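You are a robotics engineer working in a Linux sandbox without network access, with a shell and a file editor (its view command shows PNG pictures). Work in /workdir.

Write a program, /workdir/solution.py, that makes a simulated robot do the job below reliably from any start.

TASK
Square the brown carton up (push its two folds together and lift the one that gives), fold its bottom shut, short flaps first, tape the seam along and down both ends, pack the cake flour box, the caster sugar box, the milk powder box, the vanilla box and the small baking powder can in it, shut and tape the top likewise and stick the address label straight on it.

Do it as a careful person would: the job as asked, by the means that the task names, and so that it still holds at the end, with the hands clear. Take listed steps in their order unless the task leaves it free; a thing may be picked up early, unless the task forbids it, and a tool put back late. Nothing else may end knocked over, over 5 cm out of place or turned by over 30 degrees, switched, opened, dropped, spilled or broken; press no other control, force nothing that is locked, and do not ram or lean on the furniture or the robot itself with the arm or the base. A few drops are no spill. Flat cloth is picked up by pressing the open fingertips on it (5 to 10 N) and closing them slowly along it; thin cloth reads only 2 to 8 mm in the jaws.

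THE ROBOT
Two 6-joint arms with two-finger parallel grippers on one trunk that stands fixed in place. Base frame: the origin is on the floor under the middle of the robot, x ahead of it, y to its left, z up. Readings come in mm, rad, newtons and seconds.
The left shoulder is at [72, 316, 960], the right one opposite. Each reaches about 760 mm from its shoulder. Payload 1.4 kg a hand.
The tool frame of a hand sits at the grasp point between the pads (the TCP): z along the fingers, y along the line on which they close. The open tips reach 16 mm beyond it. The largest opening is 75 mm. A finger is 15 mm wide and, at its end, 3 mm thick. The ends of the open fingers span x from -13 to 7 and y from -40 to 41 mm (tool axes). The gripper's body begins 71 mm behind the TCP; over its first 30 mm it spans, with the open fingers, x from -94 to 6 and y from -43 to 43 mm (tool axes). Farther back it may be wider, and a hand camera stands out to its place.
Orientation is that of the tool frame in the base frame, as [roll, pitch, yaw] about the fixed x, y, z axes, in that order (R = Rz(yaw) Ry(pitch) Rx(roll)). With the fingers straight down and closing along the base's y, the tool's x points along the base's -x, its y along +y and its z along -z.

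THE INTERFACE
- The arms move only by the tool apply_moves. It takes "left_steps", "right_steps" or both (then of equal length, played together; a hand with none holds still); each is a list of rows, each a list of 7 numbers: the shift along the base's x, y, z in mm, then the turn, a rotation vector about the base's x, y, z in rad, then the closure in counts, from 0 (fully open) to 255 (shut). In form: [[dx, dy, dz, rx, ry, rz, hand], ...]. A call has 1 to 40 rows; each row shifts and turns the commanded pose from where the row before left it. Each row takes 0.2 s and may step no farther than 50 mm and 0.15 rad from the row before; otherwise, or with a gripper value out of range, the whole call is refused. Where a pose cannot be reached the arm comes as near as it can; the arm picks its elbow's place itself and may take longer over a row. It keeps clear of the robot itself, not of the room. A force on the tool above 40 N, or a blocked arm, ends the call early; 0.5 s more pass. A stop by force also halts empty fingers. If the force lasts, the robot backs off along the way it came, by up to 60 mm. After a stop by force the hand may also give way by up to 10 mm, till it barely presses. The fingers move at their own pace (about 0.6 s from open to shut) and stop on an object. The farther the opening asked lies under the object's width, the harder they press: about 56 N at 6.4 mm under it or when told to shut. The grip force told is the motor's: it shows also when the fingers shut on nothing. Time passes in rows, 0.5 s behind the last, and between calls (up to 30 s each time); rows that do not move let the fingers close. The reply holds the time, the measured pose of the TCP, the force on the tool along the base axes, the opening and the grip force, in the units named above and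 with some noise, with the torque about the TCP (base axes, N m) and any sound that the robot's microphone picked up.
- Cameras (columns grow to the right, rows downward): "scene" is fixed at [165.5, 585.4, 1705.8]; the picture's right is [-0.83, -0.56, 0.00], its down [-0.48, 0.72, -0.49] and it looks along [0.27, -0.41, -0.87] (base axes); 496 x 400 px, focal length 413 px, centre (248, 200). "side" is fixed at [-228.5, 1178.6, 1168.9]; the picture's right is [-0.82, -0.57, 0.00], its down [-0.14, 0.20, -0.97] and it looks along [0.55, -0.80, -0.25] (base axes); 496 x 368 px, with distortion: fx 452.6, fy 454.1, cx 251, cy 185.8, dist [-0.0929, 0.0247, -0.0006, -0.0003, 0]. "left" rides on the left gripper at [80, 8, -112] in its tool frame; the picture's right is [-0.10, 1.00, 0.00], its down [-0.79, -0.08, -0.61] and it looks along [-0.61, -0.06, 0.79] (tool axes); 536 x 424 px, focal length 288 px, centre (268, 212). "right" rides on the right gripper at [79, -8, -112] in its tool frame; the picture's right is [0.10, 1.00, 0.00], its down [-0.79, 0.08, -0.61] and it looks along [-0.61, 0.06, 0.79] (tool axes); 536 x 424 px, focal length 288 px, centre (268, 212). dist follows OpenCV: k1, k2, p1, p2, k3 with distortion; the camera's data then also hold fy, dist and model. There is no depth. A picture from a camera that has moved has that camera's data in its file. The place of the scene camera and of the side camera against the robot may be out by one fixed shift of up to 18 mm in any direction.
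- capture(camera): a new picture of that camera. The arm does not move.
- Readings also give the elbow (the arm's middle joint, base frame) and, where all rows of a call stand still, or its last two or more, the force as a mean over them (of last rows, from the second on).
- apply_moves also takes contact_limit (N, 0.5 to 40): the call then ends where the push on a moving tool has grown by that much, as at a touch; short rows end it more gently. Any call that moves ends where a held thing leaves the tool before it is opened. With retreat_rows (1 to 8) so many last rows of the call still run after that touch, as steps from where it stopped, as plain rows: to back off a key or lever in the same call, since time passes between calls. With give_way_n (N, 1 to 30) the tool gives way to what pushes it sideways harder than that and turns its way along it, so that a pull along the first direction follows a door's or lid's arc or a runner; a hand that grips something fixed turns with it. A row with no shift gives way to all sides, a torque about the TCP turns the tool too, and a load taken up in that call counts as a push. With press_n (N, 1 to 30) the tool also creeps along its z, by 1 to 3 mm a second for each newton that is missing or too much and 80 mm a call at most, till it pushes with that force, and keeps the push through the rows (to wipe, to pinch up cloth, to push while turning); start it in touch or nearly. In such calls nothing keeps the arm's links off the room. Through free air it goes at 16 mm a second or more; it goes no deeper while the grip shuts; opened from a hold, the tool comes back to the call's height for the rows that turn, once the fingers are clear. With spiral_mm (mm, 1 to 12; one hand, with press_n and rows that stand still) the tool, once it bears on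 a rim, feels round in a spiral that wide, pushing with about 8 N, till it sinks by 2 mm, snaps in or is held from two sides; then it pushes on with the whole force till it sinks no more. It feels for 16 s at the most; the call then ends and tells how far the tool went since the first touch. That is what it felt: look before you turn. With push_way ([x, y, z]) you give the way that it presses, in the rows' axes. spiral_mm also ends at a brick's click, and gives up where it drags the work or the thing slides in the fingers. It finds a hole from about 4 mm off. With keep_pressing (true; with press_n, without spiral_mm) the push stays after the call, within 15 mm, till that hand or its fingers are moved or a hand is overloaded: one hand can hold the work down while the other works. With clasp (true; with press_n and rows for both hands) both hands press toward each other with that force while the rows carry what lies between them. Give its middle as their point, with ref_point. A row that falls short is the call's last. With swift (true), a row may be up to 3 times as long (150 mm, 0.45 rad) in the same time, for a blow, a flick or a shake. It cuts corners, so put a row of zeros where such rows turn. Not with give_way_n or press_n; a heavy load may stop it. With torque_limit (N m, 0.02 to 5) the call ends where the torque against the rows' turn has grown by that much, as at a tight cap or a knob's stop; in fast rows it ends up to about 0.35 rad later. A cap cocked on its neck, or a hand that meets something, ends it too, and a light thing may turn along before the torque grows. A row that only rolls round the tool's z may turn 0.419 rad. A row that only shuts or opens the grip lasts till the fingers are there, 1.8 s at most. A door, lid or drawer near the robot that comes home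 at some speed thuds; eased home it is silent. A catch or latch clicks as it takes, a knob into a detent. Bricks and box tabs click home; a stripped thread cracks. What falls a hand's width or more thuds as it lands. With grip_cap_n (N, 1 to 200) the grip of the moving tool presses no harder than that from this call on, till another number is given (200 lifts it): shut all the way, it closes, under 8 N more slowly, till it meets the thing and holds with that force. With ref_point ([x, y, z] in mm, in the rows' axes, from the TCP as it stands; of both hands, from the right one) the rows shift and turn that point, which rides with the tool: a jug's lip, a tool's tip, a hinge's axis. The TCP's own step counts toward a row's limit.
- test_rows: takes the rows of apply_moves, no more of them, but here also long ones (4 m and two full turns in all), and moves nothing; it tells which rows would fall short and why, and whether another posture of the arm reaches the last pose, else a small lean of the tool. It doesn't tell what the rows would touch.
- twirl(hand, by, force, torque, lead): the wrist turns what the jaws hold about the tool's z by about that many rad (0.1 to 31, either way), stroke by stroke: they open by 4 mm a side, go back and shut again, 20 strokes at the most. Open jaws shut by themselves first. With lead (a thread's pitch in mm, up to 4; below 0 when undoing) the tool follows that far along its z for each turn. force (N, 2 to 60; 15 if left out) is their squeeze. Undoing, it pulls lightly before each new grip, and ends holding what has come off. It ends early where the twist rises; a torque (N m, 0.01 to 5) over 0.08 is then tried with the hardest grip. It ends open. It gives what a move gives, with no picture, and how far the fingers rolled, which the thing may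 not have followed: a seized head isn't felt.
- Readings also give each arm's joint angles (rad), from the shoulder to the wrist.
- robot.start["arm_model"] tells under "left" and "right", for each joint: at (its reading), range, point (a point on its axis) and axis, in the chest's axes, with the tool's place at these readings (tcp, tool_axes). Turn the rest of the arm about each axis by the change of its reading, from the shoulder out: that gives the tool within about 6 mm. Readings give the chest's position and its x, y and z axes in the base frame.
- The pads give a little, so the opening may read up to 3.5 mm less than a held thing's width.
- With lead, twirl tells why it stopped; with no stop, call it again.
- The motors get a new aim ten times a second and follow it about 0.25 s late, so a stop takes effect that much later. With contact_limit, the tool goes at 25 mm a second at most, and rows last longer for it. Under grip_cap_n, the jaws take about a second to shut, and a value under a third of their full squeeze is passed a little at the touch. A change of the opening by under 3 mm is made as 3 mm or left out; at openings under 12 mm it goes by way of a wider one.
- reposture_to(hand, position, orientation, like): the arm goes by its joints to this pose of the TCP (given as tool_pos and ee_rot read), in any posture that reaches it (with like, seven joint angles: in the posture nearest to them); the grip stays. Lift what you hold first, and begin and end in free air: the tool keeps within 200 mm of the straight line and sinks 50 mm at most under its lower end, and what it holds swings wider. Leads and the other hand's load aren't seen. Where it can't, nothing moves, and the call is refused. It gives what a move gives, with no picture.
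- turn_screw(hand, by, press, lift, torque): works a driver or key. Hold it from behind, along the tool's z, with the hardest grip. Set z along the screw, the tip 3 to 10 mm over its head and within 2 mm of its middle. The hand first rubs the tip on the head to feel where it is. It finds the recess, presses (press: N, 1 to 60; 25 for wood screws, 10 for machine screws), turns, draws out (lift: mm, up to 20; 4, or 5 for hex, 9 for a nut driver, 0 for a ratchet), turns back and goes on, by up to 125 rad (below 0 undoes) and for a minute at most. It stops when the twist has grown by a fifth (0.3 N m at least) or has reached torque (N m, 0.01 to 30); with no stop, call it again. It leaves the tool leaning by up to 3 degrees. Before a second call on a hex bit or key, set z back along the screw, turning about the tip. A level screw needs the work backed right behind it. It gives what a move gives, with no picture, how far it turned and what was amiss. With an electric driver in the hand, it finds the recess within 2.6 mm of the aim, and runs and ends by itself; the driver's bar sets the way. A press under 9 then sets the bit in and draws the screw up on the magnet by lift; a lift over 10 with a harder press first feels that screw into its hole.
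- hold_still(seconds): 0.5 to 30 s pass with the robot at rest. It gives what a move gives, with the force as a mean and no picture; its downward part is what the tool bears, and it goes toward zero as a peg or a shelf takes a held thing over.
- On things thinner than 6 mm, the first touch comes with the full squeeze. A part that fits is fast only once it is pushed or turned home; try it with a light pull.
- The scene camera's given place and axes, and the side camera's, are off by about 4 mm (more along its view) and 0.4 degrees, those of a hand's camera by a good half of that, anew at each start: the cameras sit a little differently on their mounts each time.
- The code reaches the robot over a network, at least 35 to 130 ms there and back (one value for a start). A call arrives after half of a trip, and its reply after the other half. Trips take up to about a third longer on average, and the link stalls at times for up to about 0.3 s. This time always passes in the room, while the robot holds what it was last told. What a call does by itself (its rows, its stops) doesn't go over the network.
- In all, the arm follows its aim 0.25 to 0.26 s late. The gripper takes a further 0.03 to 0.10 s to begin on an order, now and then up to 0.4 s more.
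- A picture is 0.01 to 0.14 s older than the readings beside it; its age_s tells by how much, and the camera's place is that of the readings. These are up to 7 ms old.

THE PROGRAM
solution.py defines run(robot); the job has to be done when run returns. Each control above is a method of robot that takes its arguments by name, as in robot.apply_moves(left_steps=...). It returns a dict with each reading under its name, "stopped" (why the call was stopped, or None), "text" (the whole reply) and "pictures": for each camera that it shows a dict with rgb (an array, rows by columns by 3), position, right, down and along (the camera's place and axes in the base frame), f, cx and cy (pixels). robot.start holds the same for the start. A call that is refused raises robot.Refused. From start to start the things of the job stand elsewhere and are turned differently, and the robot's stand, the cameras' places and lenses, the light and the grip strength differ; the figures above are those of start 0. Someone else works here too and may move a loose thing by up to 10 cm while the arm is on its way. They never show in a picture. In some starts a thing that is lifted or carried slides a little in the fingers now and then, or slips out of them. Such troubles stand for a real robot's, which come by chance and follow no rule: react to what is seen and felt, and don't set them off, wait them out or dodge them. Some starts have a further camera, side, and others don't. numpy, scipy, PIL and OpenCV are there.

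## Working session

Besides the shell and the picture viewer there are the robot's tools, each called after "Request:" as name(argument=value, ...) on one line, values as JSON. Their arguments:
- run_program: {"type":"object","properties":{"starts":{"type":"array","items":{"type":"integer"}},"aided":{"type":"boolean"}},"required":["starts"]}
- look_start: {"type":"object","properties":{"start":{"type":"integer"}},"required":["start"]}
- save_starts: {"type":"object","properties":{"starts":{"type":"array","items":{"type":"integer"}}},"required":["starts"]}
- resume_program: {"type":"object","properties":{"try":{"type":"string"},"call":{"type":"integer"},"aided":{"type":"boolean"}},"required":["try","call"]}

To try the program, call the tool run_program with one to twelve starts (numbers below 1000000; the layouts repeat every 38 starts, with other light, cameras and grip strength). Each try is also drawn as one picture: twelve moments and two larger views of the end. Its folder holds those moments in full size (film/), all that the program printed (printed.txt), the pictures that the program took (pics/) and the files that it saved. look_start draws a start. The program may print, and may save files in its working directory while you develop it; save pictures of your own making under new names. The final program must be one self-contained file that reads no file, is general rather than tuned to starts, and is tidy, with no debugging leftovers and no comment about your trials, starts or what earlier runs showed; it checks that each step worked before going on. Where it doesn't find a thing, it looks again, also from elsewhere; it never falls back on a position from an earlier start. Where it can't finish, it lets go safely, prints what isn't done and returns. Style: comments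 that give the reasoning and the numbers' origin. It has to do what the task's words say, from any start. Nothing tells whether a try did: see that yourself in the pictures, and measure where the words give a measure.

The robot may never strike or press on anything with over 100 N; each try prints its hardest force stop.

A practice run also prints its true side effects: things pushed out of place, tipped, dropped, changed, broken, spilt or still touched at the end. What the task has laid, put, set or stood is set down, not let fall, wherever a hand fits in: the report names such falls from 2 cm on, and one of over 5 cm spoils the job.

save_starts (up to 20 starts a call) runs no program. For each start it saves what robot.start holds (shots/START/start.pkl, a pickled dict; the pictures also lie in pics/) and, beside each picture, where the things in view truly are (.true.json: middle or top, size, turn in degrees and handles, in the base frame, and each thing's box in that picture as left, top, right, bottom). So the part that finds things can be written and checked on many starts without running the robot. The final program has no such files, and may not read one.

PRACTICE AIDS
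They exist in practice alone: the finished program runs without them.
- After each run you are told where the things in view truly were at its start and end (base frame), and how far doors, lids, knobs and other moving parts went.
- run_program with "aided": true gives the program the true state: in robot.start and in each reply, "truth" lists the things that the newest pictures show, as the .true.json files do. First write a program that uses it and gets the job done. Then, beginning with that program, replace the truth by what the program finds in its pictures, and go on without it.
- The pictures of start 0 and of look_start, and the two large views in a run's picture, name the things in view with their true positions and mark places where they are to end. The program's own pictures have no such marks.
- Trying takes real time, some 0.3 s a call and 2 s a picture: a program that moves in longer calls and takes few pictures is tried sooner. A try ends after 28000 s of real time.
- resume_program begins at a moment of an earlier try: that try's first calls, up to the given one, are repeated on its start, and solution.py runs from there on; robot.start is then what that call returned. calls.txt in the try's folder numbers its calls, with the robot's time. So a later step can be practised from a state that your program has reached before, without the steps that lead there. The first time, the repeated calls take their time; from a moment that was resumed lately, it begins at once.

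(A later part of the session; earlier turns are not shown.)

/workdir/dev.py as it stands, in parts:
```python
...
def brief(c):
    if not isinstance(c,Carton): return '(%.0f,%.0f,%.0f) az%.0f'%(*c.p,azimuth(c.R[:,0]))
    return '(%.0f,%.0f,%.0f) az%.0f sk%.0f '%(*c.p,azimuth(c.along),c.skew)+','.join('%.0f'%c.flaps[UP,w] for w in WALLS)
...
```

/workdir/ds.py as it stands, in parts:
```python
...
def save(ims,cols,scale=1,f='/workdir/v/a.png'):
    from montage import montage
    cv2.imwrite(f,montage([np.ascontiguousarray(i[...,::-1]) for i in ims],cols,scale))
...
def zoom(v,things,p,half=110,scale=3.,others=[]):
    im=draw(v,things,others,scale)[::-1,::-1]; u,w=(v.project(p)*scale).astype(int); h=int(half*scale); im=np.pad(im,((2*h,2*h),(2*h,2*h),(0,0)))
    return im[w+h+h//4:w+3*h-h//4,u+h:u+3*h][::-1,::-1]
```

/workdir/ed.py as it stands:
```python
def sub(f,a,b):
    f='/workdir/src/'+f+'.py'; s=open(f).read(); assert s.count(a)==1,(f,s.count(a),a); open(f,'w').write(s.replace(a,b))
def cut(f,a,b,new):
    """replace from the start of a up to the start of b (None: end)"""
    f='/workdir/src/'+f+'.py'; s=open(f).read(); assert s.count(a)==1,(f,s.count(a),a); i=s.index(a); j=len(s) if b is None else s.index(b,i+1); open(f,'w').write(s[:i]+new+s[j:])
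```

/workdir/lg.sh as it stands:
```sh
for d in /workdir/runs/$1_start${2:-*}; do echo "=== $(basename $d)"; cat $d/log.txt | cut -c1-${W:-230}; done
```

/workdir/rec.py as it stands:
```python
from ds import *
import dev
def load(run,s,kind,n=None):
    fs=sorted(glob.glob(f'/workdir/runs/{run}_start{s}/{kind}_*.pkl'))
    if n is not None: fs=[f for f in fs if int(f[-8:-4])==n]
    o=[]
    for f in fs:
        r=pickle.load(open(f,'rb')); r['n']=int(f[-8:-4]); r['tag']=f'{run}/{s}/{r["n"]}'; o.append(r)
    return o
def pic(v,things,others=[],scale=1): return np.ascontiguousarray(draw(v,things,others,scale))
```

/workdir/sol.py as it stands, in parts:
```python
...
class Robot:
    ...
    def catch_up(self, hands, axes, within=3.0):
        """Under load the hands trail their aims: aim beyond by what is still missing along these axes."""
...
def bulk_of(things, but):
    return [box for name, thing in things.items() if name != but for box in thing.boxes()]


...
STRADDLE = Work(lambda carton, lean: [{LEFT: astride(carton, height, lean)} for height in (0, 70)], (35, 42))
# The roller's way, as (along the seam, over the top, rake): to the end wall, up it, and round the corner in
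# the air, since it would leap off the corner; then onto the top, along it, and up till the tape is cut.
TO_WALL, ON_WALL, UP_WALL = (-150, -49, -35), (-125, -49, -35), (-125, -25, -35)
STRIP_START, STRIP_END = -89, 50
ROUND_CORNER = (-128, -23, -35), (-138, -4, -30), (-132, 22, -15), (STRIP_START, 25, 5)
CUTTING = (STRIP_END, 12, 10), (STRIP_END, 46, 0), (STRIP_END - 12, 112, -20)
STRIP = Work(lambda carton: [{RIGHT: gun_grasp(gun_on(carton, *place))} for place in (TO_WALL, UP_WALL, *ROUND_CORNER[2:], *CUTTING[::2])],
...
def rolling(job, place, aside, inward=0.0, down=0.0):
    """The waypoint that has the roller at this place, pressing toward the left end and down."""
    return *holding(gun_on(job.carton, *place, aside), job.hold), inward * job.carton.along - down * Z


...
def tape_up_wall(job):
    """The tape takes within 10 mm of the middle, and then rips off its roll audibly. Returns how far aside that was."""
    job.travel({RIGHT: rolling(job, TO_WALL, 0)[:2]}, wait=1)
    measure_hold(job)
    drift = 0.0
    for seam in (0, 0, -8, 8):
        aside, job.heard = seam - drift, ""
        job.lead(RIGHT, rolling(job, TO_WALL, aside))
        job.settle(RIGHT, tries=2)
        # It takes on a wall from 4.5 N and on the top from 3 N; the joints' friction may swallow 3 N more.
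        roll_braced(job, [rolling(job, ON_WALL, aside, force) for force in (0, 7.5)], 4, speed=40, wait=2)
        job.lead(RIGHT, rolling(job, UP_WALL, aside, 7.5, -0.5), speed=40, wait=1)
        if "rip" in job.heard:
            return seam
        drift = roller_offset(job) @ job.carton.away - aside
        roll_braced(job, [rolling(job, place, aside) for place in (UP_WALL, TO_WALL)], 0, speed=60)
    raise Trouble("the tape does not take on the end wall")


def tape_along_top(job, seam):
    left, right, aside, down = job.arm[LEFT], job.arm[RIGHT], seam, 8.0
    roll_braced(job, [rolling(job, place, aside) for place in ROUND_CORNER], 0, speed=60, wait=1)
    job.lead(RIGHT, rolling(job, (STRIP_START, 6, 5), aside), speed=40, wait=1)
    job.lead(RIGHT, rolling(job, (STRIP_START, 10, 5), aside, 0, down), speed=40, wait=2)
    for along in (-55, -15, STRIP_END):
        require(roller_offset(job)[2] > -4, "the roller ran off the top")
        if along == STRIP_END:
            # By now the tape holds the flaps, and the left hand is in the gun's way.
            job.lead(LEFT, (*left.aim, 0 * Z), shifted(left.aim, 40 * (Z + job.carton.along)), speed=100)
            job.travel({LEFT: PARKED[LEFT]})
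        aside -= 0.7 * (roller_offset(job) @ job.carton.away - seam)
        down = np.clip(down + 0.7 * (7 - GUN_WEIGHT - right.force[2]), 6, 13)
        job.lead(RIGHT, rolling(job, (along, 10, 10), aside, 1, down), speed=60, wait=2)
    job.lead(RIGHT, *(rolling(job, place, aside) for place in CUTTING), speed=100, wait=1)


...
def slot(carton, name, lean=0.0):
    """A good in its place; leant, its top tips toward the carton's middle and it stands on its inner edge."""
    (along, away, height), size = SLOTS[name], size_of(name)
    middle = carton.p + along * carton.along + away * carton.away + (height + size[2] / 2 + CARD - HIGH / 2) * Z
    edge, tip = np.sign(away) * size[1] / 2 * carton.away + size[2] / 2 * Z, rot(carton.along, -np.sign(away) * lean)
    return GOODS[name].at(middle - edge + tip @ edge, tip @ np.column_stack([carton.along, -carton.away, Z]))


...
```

View /workdir/v/a.png

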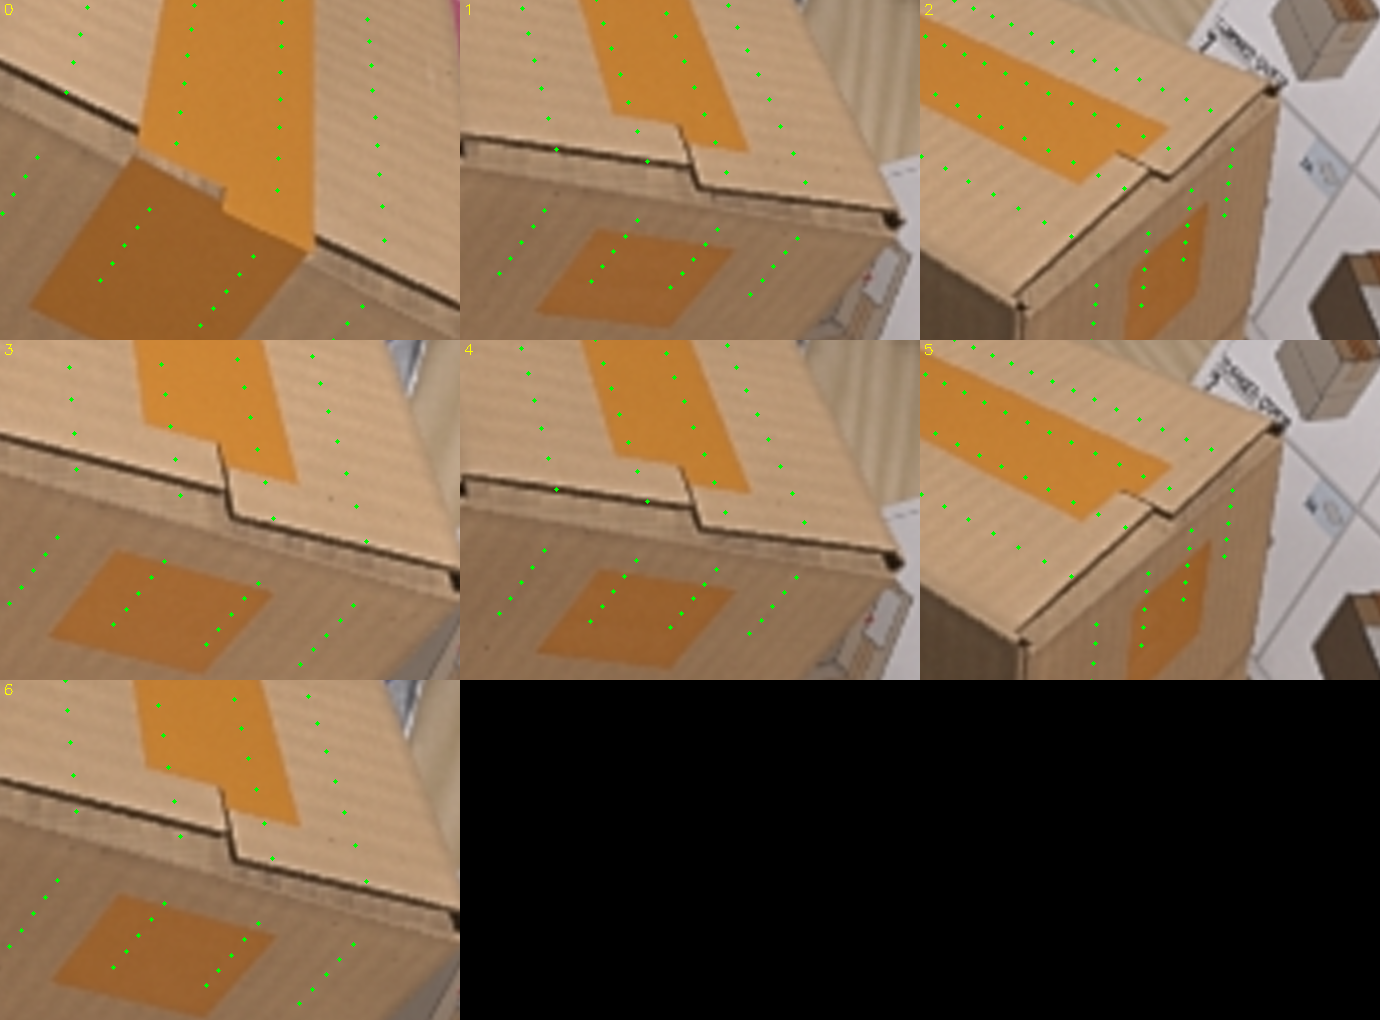

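```bash
cd /workdir && export OPENBLAS_NUM_THREADS=1 && python3 - <<'E'
from ed import *
sub('j_tape','''# The roller's way, as (along the seam, over the top, rake): to the end wall, up it, and round the corner in
# the air, since it would leap off the corner; then onto the top, along it, and up till the tape is cut.
TO_WALL, ON_WALL, UP_WALL = (-150, -49, -35), (-125, -49, -35), (-125, -25, -35)
STRIP_START, STRIP_END = -89, 50
ROUND_CORNER = (-128, -23, -35),''','''# The roller's way, as (along the seam, over the top, rake): to the end wall, up it, and round the corner in
# the air, since it would leap off the corner; then onto the top, along it, and up till the tape is cut.
# The tape bridges some 55 mm of card that the roller skips; this way skips 40.
TO_WALL, ON_WALL, UP_WALL = (-150, -49, -35), (-125, -49, -35), (-125, -24, -35)
STRIP_START, STRIP_END = -97, 50
ROUND_CORNER = (-128, -22, -35),''')
sub('j_tape','''        if "rip" in job.heard:
            return seam
''','''        if "rip" in job.heard:
            job.catch_up([RIGHT], Z)
            return seam
''')
sub('j_tape','''rolling(job, (STRIP_START, 10, 5), aside, 0, down)''','''rolling(job, (STRIP_START, 10, 5), aside, 1, down)''')
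E
W=200 bash lg.sh 081 101 | tail -32; python3 - <<'E'
from rec import *
ims=[]
for r in load('081',101,'loc')[-8:-4]:
    print(r['tag'],dev.brief(r['result']),dev.brief(r['true']),dev.brief(r['guesses'][0]))
r=load('081',101,'loc',640)[0]
for v in r['views']:
    for c in (r['result'],r['true']): ims.append(zoom(v,[c],c.p+40*Z,130,2.5))
save(ims,2,1)
E
```

```text
#486 pack:34 carton (438,54,793) az125 sk91 -37,-36,-10,-8 m0.53/2v 1s d(-1,-0,1) r(0,1,0.5) sk-1 -1,-0,-0,-1
   inside 489 flour True m0.73/1v (array([ 1.6, -8.4,  1.1]), 0)
#513 pack:34 carton (437,52,793) az125 sk91 -36,-36,-10,-8 m0.52/2v 2s d(0,-1,0) r(-0,0,-0.2) sk-1 -1,-1,0,-0
   inside 516 sugar True m0.79/1v (array([0.6, 1.2, 1.7]), 0)
   c 529 stow:3 [26.] d(-0,-1,0) r(-0,1,-0.2) sk-1 -1,-1,0,-0 the carton is not where it was
#533 stow:8 carton (436,54,795) az125 sk92 -36,-37,-9,-9 m0.56/1v 1s d(-1,1,2) r(-0,1,-0.2) sk0 -0,-1,1,-1
#546 pack:34 carton (436,53,793) az125 sk91 -36,-36,-11,-8 m0.52/2v 2s d(-1,0,1) r(-0,1,0.3) sk-1 -1,-1,-0,0
   inside 549 powder True m0.53/1v (array([-1.3,  5.6,  0.5]), 0)
#573 pack:34 carton (437,53,793) az125 sk91 -36,-37,-9,-8 m0.52/2v 2s d(-1,0,1) r(-0,1,0.1) sk-0 -1,-1,1,-0
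   inside 576 vanilla True m0.58/1v (array([-2.1, -1.8,  0.7]), 0)
   c 580 pack:9 [46.] d(1,-1,-1) yaw-88.7 tilt0 
#600 pack:34 carton (437,52,793) az125 sk91 -36,-36,-9,-9 m0.51/2v 2s d(-0,-0,1) r(-0,1,0.1) sk-1 -1,-1,1,-1
   inside 603 powder True m0.56/1v (array([ 2.9, -2.4,  1. ]), 0)
-- packing cpu 28s == ck8 call 604 t1178
#616 bend_short_flap:17 carton (430,62,792) az125 sk91 22,-29,-10,-10 m0.52/2v 2s d(-0,-0,-1) r(-0,1,0.5) sk-0 -1,-2,0,-2
#628 bend_short_flap:17 carton (434,59,790) az124 sk92 23,19,-7,-15 m0.50/2v 1s d(3,-1,-2) r(-0,0,0.2) sk0 -0,-2,3,-8
#640 fold_short_flaps:13 carton (432,59,790) az125 sk91 41,78,-9,-16 m0.53/2v 1s d(1,-0,-2) r(0,1,0.6) sk-1 -17,-0,1,-8 BAD
While trying to fold the short flaps: a short flap is not folded.
#645 attempt:9 carton (433,59,790) az125 sk91 41,78,-8,-16 m0.53/2v 1s d(1,-0,-2) r(0,1,0.5) sk-1 -18,-0,2,-8 BAD
   c 650 fold_short_flaps:8 [38.] d(1,-0,-2) r(0,1,0.6) sk-1 -18,-0,2,-8 
#657 fold_short_flaps:13 carton (432,59,790) az125 sk91 41,78,-8,-16 m0.52/2v 1s d(1,-0,-2) r(0,1,0.6) sk-1 -18,-0,2,-8 BAD
While trying to fold the short flaps: a short flap is not folded.
#662 attempt:9 carton (433,59,790) az125 sk91 40,78,-8,-15 m0.53/2v 1s d(2,-0,-2) r(0,0,0.6) sk-1 -18,-0,2,-7 BAD
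   c 667 fold_short_flaps:8 [39.] d(2,-0,-2) r(0,1,0.7) sk-1 -18,-0,2,-7 
#674 fold_short_flaps:13 carton (432,59,790) az125 sk91 41,81,-9,-15 m0.53/2v 1s d(1,-0,-2) r(0,0,0.6) sk-1 -18,-0,1,-7 BAD
While trying to fold the short flaps: a short flap is not folded.
#679 attempt:9 carton (433,59,790) az125 sk91 40,81,-8,-15 m0.54/2v 1s d(2,-0,-2) r(0,0,0.6) sk-1 -18,-0,2,-7 BAD
   c 684 fold_short_flaps:8 [39.] d(2,-0,-2) r(0,1,0.7) sk-1 -18,-0,2,-7 
#691 fold_short_flaps:13 carton (433,59,790) az125 sk91 41,81,-9,-15 m0.53/2v 1s d(1,-0,-2) r(0,1,0.8) sk-1 -18,-0,1,-7 BAD
While trying to fold the short flaps: a short flap is not folded.
#696 attempt:9 carton (433,59,790) az124 sk91 40,81,-7,-15 m0.54/2v 1s d(1,-1,-3) r(0,0,0.5) sk-1 -18,-0,3,-7 BAD
FAILED folding the top shut Trouble('could not fold the short flaps') ['shut_top:2935', 'fold_shut:2055', 'attempt:1564']
081/101/640 (432,59,790) az125 sk91 41,78,-9,-16 (431,60,792) az124 sk92 58,78,-10,-8 (434,59,790) az124 sk92 77,77,-7,-15
081/101/645 (433,59,790) az125 sk91 41,78,-8,-16 (431,60,792) az124 sk92 58,78,-10,-8 (432,59,790) az125 sk91 41,78,-9,-16
081/101/657 (432,59,790) az125 sk91 41,78,-8,-16 (431,60,792) az124 sk92 59,78,-10,-8 (433,59,790) az125 sk91 77,77,-8,-16
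081/101/662 (433,59,790) az125 sk91 40,78,-8,-15 (431,60,792) az124 sk92 59,78,-10,-8 (432,59,790) az125 sk91 41,78,-8,-16
```

View /workdir/v/a.png

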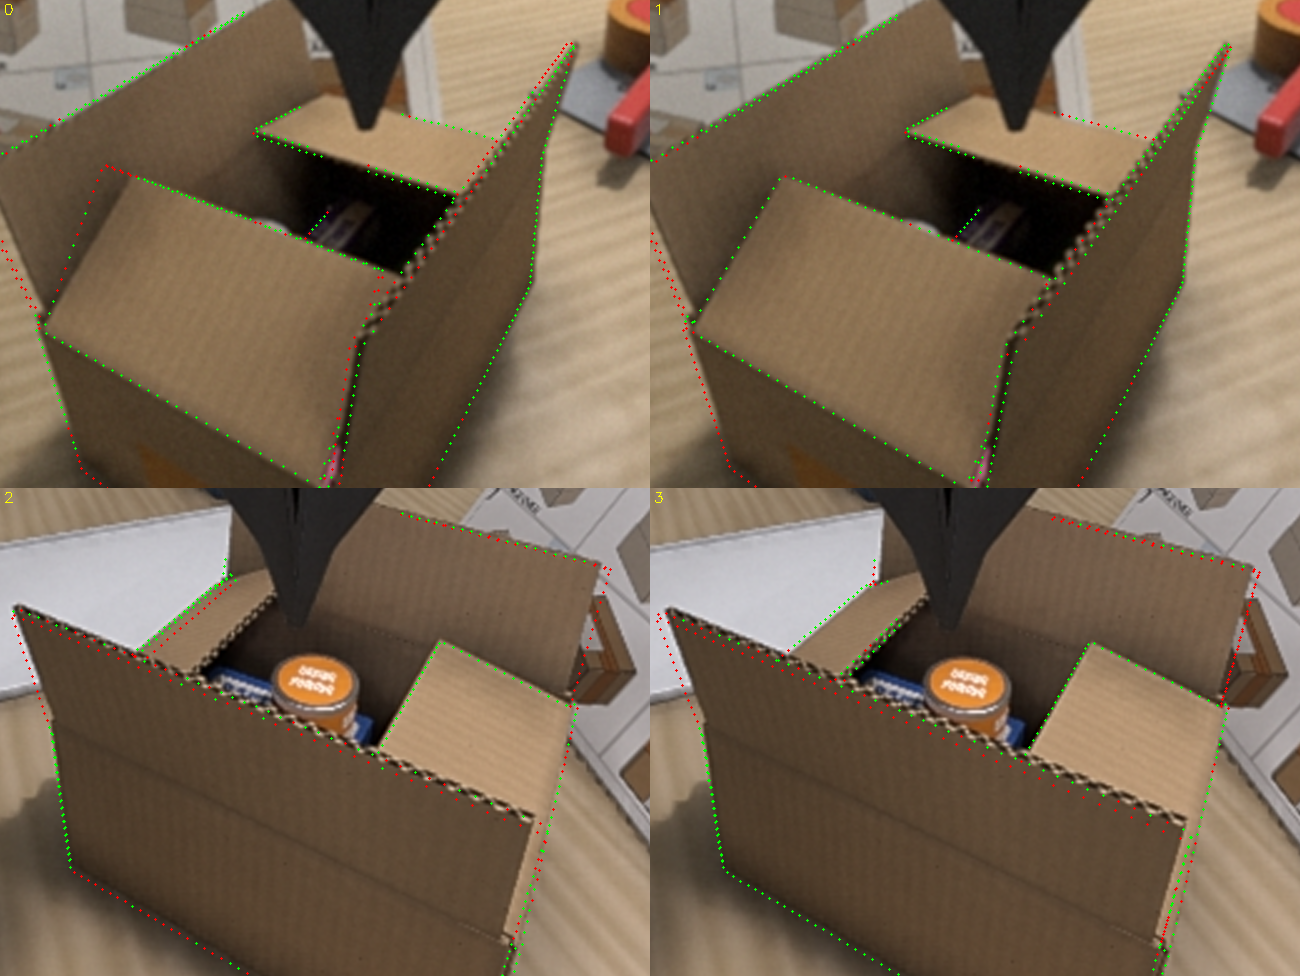

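```bash
cd /workdir && export OPENBLAS_NUM_THREADS=1 && W=220 bash lg.sh 081 106 | sed -n '/turning the carton over cpu/,$p'; W=220 bash lg.sh 081 111 | sed -n '/turning the carton over cpu/,$p'; grep -h "stow\|pack:" runs/081_start111/moves.txt | cut -c1-120 | head -40; grep -h "stow:1[24]" runs/081_start{101,121,106}/moves.txt | cut -c1-120
```

```text
-- turning the carton over cpu 6s == ck7 call 351 t714
#365 spread_long_flaps:14 carton (425,9,791) az108 sk93 -4,-1,-8,-10 m0.62/2v 1s d(1,-1,-1) r(0,-0,0.1) sk0 -3,-1,1,-2
#377 splay_short_flaps:15 carton (428,15,793) az112 sk93 -37,-31,-9,-7 m0.58/2v 1s d(-1,0,1) r(-0,-0,-0.0) sk0 1,-0,0,0
   c 381 pack:9 [-1.] d(46,4,-0) yaw8.9 tilt0 the cake flour box is not where it was
While trying to pack the cake flour box: the cake flour box is not where it was.
#388 look_for:2 carton (429,12,794) az112 sk92 -37,-32,-9,-7 m0.57/2v 2s d(-1,1,1) r(0,-0,-0.1) sk-0 1,-1,0,0
#391 look_for:3 flour (373,246,765) az-11 m0.59/1v 0s d(3,-1,1) yaw-0.2 tilt0
   c 404 stow:3 [29.] d(-1,17,2) r(-0,0,0.1) sk-0 1,-1,0,0 the carton is not where it was
#408 stow:8 carton (431,-6,795) az111 sk93 -36,-32,-10,-5 m0.56/1v 1s d(0,-0,3) r(-0,-0,-0.5) sk1 1,-1,0,3
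#421 pack:34 carton (429,-5,795) az112 sk93 -37,-31,-9,-6 m0.57/2v 1s d(-1,-0,3) r(-0,-0,-0.0) sk0 1,-0,0,2
   inside 424 flour True m0.71/1v (array([ 4.6,  4.7, -1.3]), 0)
   c 428 pack:9 [-0.] d(33,5,0) yaw8.8 tilt0 the caster sugar box is not where it was
While trying to pack the caster sugar box: the caster sugar box is not where it was.
#433 look_for:2 carton (429,-5,794) az111 sk93 -37,-31,-9,-7 m0.57/2v 2s d(-2,-0,2) r(-0,0,-0.1) sk0 1,-0,0,1
#436 look_for:3 sugar (385,331,761) az-10 m0.77/1v 0s d(-0,-1,0) yaw0.2 tilt0
#459 pack:34 carton (429,-5,795) az112 sk93 -37,-31,-9,-6 m0.57/2v 1s d(-2,0,2) r(0,-0,-0.1) sk0 1,-0,0,2
   inside 462 sugar True m0.64/1v (array([ 0.2,  8.9, -0.3]), 0)
#474 act:7 carton (441,15,794) az123 sk93 -36,-32,-10,-8 m0.57/2v 5s d(-1,-0,2) r(-0,0,0.0) sk0 1,-1,-0,0
   c 478 pack:9 [5.] d(22,14,-1) yaw9.1 tilt0 the milk powder box is not where it was
While trying to pack the milk powder box: the milk powder box is not where it was.
#483 look_for:2 carton (442,15,794) az123 sk93 -37,-32,-9,-10 m0.56/2v 2s d(0,-1,1) r(-0,0,0.2) sk0 1,-1,1,-2
#486 look_for:3 powder (443,399,758) az170 m0.69/1v 0s d(0,0,-1) yaw0.6 tilt0
#510 pack:34 carton (442,14,794) az123 sk92 -38,-32,-8,-8 m0.54/2v 1s d(0,-1,1) r(-0,0,0.2) sk-0 -0,-1,1,-0
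   inside 516 powder True m0.47/2v (array([6.8, 8.4, 0.2]), 0)
   c 520 pack:9 [8.] d(11,14,-0) yaw9.2 tilt0 the vanilla box is not where it was
While trying to pack the vanilla box: the vanilla box is not where it was.
#525 look_for:2 carton (442,15,793) az123 sk93 -38,-32,-8,-8 m0.54/2v 2s d(0,-0,1) r(0,0,0.1) sk0 -0,-1,2,-0
#528 look_for:3 vanilla (450,467,757) az170 m0.60/1v 0s d(-1,1,-1) yaw0.2 tilt0
#550 pack:34 carton (442,15,793) az123 sk93 -38,-32,-8,-8 m0.55/2v 1s d(-0,-0,1) r(0,0,0.2) sk0 -0,-1,2,-0
   inside 556 vanilla False m0.39/2v (array([ 4.5, -0.3,  0.7]), 0)
While trying to pack the vanilla box: it does not show in the carton.
#561 look_for:2 carton (442,15,793) az123 sk93 -37,-32,-9,-9 m0.55/2v 1s d(-0,-0,1) r(0,0,0.0) sk0 0,-1,0,-1
   inside 567 vanilla False m0.41/2v (array([ 4.4, -0. ,  1.1]), 0)
#570 look_for:3 vanilla (503,-11,760) az123 m0.52/1v 0s d(-1,-4,-1) yaw0.6 tilt0
#582 act:7 carton (429,-18,794) az108 sk93 -37,-31,-9,-7 m0.55/2v 4s d(-1,-0,1) r(-0,0,0.1) sk0 1,-1,0,1
#594 act:7 carton (387,-95,794) az92 sk93 -37,-33,-9,-8 m0.57/2v 2s d(1,-0,1) r(-0,0,-0.2) sk1 1,-2,1,0
   c 598 pack:9 [3.] d(76,135,-1) yaw30.6 tilt0 the vanilla box is not where it was
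While trying to pack the vanilla box: the vanilla box is not where it was.
#605 look_for:2 carton (386,-95,793) az92 sk93 -37,-33,-9,-6 m0.56/2v 2s d(0,-1,1) r(-1,0,-0.3) sk1 1,-2,1,-0
#611 look_for:3 vanilla (427,-147,761) az93 m0.47/2v 1s d(1,-1,0) yaw0.1 tilt0
#624 act:7 carton (375,53,794) az92 sk93 -38,-33,-7,-7 m0.56/2v 3s d(1,-1,1) r(-0,1,-0.4) sk1 -1,-2,3,-1
#636 act:7 carton (389,60,793) az95 sk93 -38,-33,-10,-7 m0.57/2v 3s d(1,0,0) r(-0,0,0.0) sk0 -0,-2,0,-1
   c 640 pack:9 [0.] d(-5,-158,0) yaw-1.9 tilt0 the vanilla box is not where it was
While trying to pack the vanilla box: the vanilla box is not where it was.
#647 look_for:2 carton (389,60,794) az95 sk93 -38,-33,-8,-6 m0.58/2v 2s d(0,0,1) r(-0,0,-0.1) sk1 -0,-2,2,0
#656 look_for:3 vanilla (427,-147,761) az93 m0.26/3v 1s d(-5,-158,0) yaw-1.9 tilt0 BAD
While trying to pack the vanilla box: the vanilla box is not to be seen.
FAILED packing Trouble('could not pack the vanilla box') ['pack_goods:2749', 'attempt:1564']
-- turning the carton over cpu 8s == ck7 call 334 t703
#348 spread_long_flaps:14 carton (410,30,791) az108 sk92 -1,-1,-9,-7 m0.59/2v 2s d(4,-1,-1) r(0,0,0.1) sk-0 -2,-1,1,-1
#360 splay_short_flaps:15 carton (413,36,794) az112 sk93 -34,-36,-9,-4 m0.50/2v 1s d(1,2,2) r(0,-0,0.0) sk1 1,-3,1,2
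#382 pack:34 carton (413,35,795) az112 sk93 -33,-35,-8,-4 m0.51/2v 2s d(0,1,2) r(0,-0,-0.0) sk1 2,-2,2,2
   inside 385 flour True m0.69/1v (array([ 4.4, -0.3, -0.8]), 0)
#407 pack:34 carton (414,35,795) az112 sk93 -34,-34,-9,-3 m0.52/2v 1s d(1,1,3) r(0,-0,-0.4) sk0 1,-1,1,3
   inside 410 sugar True m0.80/1v (array([ 4.2,  3.7, -0.5]), 0)
#434 pack:34 carton (413,35,795) az112 sk93 -32,-35,-8,-4 m0.52/2v 2s d(0,1,3) r(0,-0,0.0) sk0 3,-2,2,2
   inside 440 powder False m0.42/2v (array([ 6.7,  5.8, 14.8]), 30)
While trying to pack the milk powder box: it does not show in the carton.
#445 look_for:2 carton (413,35,795) az112 sk93 -35,-34,-9,-4 m0.52/2v 1s d(0,1,3) r(0,-0,-0.2) sk0 1,-1,1,3
   inside 451 powder False m0.40/2v (array([ 7. ,  5.9, 14.5]), 30)
#460 look_for:3 powder (393,-22,763) az112 m0.43/3v 2s d(-2,-8,-15) yaw0.2 tilt30 BAD
While trying to pack the milk powder box: the milk powder box is not to be seen.
#465 look_for:2 carton (413,35,796) az112 sk92 -32,-34,-8,-4 m0.52/2v 2s d(-0,1,3) r(0,-0,0.2) sk-0 3,-1,2,3
   inside 471 powder False m0.43/2v (array([ 6.6,  5.9, 14.4]), 30)
#480 look_for:3 powder (393,-22,763) az112 m0.43/3v 1s d(-2,-8,-15) yaw0.2 tilt30 BAD
While trying to pack the milk powder box: the milk powder box is not to be seen.
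#485 look_for:2 carton (413,36,795) az112 sk93 -32,-35,-8,-4 m0.51/2v 1s d(-0,2,3) r(0,-0,0.2) sk0 3,-2,2,2
   inside 491 powder False m0.44/2v (array([ 6. ,  5.6, 15. ]), 30)
#500 look_for:3 powder (393,-22,763) az112 m0.38/3v 2s d(-2,-8,-15) yaw0.2 tilt30 BAD
While trying to pack the milk powder box: the milk powder box is not to be seen.
#505 look_for:2 carton (413,35,795) az112 sk93 -32,-34,-8,-4 m0.51/2v 1s d(-0,1,3) r(0,-1,0.1) sk0 3,-1,2,2
   inside 511 powder False m0.41/2v (array([ 6.8,  6. , 15. ]), 30)
#517 look_for:3 powder (398,-13,765) az112 m0.48/2v 1s d(2,0,-13) yaw0.2 tilt30
FAILED packing Trouble('could not pack the milk powder box') ['pack_goods:2749', 'attempt:1564']
361 pack:9  l[395 285 840] e[ 2 -1  1] r[0 0 0] F[ 0 -1  1] w75.0 r[ 337 -475  974] e[-1 -4 -2] r[-1  1  0] F[0 1 2] w0.
365 pack:10  l[394 285 814] e[ 0 -1 -1] r[0 0 0] F[ 1 -1  2] w75.0
366 pack:12  l[397 285 784] e[ 3 -1  2] r[ 0 -1  0] F[1 0 1] w75.0
368 pack:19  l[397 285 837] e[ 4 -1 -3] r[ 0 -1  0] F[ 0  0 -4] w53.8
369 stow:3  l[384  60 969] e[ 2 -1 -2] r[0 1 0] F[0 0 0] w53.8
373 stow:12  l[417  73 817] e[-1 -2  1] r[0 0 0] F[-4  4 -1] w53.8
375 stow:14  l[425  77 794] e[ 1 -1  3] r[0 0 0] F[-1 -1  1] w53.8
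378 pack:33  l[387  61 965] e[ 2 -1  4] r[ 0 -1  0] F[ 2 -2  2] w63.8
379 pack:34  l[ 264   90 1030] e[ 4 -1  1] r[ 0  0 -1] F[ 3 -2  3] w63.8 r[ 323  -91 1015] e[-1 -1 -1] r[0 1 0] F[-1  0 
386 pack:9  l[387 370 834] e[-1  0 -1] r[ 0  1 -1] F[-1  0  1] w72.0
390 pack:10  l[388 371 809] e[0 1 0] r[0 0 0] F[ 0 -1  1] w72.0
391 pack:12  l[390 372 778] e[3 1 1] r[0 0 0] F[-1 -1  2] w72.0
393 pack:19  l[392 373 832] e[ 4  2 -3] r[ 0 -1  0] F[ 0  0 -3] w49.3
394 stow:3  l[406  65 965] e[ 1 -3 -2] r[-1  1  0] F[-6  2 -4] w49.3
398 stow:12  l[380  57 813] e[4 1 2] r[ 0 -1  0] F[-5  4 -1] w49.3
400 stow:14  l[374  53 787] e[ 2 -1  2] r[0 0 0] F[ 0 -1  0] w49.3
403 pack:33  l[405  65 958] e[ 2 -2  1] r[0 0 0] F[-1 -1 -2] w59.1
404 pack:34  l[ 262   89 1030] e[ 2 -2  0] r[ 0  0 -1] F[ 2 -1  2] w59.1 r[ 322  -89 1015] e[-2  1 -2] r[1 1 0] F[ 0  0 
411 pack:9  l[401 448 829] e[-1 -2 -1] r[0 1 0] F[-1  0  2] w67.2
415 pack:10  l[400 449 803] e[-2 -1 -2] r[-1  0  0] F[ 0 -1  2] w67.2
418 pack:12  l[404 450 776] e[2 1 3] r[ 0 -1  0] F[1 1 2] w67.2
420 pack:19  l[407 450 830] e[5 1 1] r[ 0 -1  0] F[ 0  1 -2] w43.7
421 stow:3  l[440   7 962] e[ 3 -3  1] r[-1  0  0] F[-6  3 -3] w43.7
425 stow:12  l[401   0 813] e[0 3 7] r[0 0 1] F[2 0 4] w43.7
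427 stow:14  l[399 -10 797] e[ 4 -5 17] r[-1 -1  0] F[ 1  1 11] w43.7
430 pack:33  l[442   4 951] e[ 7 -6 -1] r[-1 -2  0] F[-6  3 -3] w54.6
431 pack:34  l[ 263   91 1030] e[3 0 0] r[0 0 0] F[ 2 -1  2] w54.6 r[ 323  -90 1016] e[-1  0 -1] r[1 1 0] F[ 0 -1 -2] w0
478 stow:12  l[434  95 815] e[ 0  0 -1] r[-1  0  0] F[-5  4 -1] w54.0
479 stow:14  l[437  97 796] e[-3 -2  5] r[0 0 0] F[ 0 -1  2] w54.0
504 stow:12  l[397  65 808] e[-1 -1 -1] r[0 0 0] F[-5  4 -2] w49.4
506 stow:14  l[393  60 787] e[-1 -3  4] r[0 0 0] F[ 1 -1  1] w49.4
537 stow:12  l[441   1 803] e[ 0 -1 -2] r[0 1 0] F[1 0 1] w43.7
539 stow:14  l[436  -3 782] e[ 1 -1  1] r[0 0 1] F[0 1 4] w43.7
564 stow:12  l[490  29 796] e[-1  2 -5] r[0 1 0] F[ 0 -1  2] w29.3
566 stow:14  l[495  29 777] e[ 0 -2  2] r[ 0  0 -1] F[-1 -1  2] w29.3
591 stow:12  l[446  85 853] e[ 0  1 -1] r[0 0 0] F[-5  4 -1] w48.6
593 stow:14  l[451  88 830] e[1 1 1] r[0 0 1] F[ 0 -1  3] w48.6
400 stow:12  l[507 135 817] e[ 0 -2  3] r[ 0 -1  1] F[-5  4 -2] w53.6
402 stow:14  l[516 137 797] e[ 3 -3  8] r[ 0 -1  0] F[-4  0  2] w53.6
426 stow:12  l[467 114 806] e[ 0 -2 -2] r[0 0 0] F[-7  4 -2] w49.2
428 stow:14  l[466 114 785] e[3 0 2] r[ 0 -1  0] F[2 0 2] w49.2
476 stow:12  l[473  80 804] e[-4  0 -1] r[0 1 0] F[0 0 0] w42.9
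478 stow:14  l[478  76 790] e[ 5 -1 11] r[ 0 -1  1] F[0 1 3] w42.9
503 stow:12  l[535  86 797] e[ 0  1 -3] r[ 0  0 -1] F[0 1 1] w29.3
505 stow:14  l[543  87 777] e[ 3 -2  3] r[ 0 -1  0] F[-5  2  1] w29.3
530 stow:12  l[503 152 852] e[-2  1 -1] r[0 0 1] F[-4  2 -1] w49.0
532 stow:14  l[510 153 828] e[1 0 1] r[0 0 0] F[ 0 -1  1] w49.0
413 stow:12  l[437  34 818] e[0 0 1] r[0 0 0] F[-5  4 -1] w53.8
414 stow:14  l[445  37 794] e[2 1 3] r[ 0 -1  0] F[-1  0  1] w53.8
450 stow:12  l[398  14 813] e[ 5 -3  4] r[-1 -1  0] F[-6  4 -1] w49.2
452 stow:14  l[391  13 786] e[ 2 -1  1] r[ 0 -1  0] F[0 0 0] w49.2
501 stow:12  l[448 -47 812] e[ 1 -2  8] r[-1 -1  0] F[1 0 1] w43.8
503 stow:14  l[444 -49 781] e[2 0 3] r[0 0 0] F[1 2 3] w43.8
541 stow:12  l[494 -14 798] e[ 1  0 -2] r[0 0 0] F[0 0 1] w29.0
543 stow:14  l[497 -11 776] e[-1  0  1] r[0 0 0] F[-2  2  3] w29.0
```

```bash
cd /workdir && export OPENBLAS_NUM_THREADS=1 && python3 - <<'E'
from rec import *
ims=[]
for s in (106,111,121):
  rs=load('081',s,'ins')
  for r in (rs[3:4] if s==106 else rs[2:3] if s==111 else rs[4:5]):
    c=r['things'][CARTON]
    for v in r['views']: ims.append(zoom(v,[slot(c,r['name'])],c.p,130,2.5,bulk_of(r['things'],r['name'])))
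save(ims,2,1)
E
```

```text
(no output)
```

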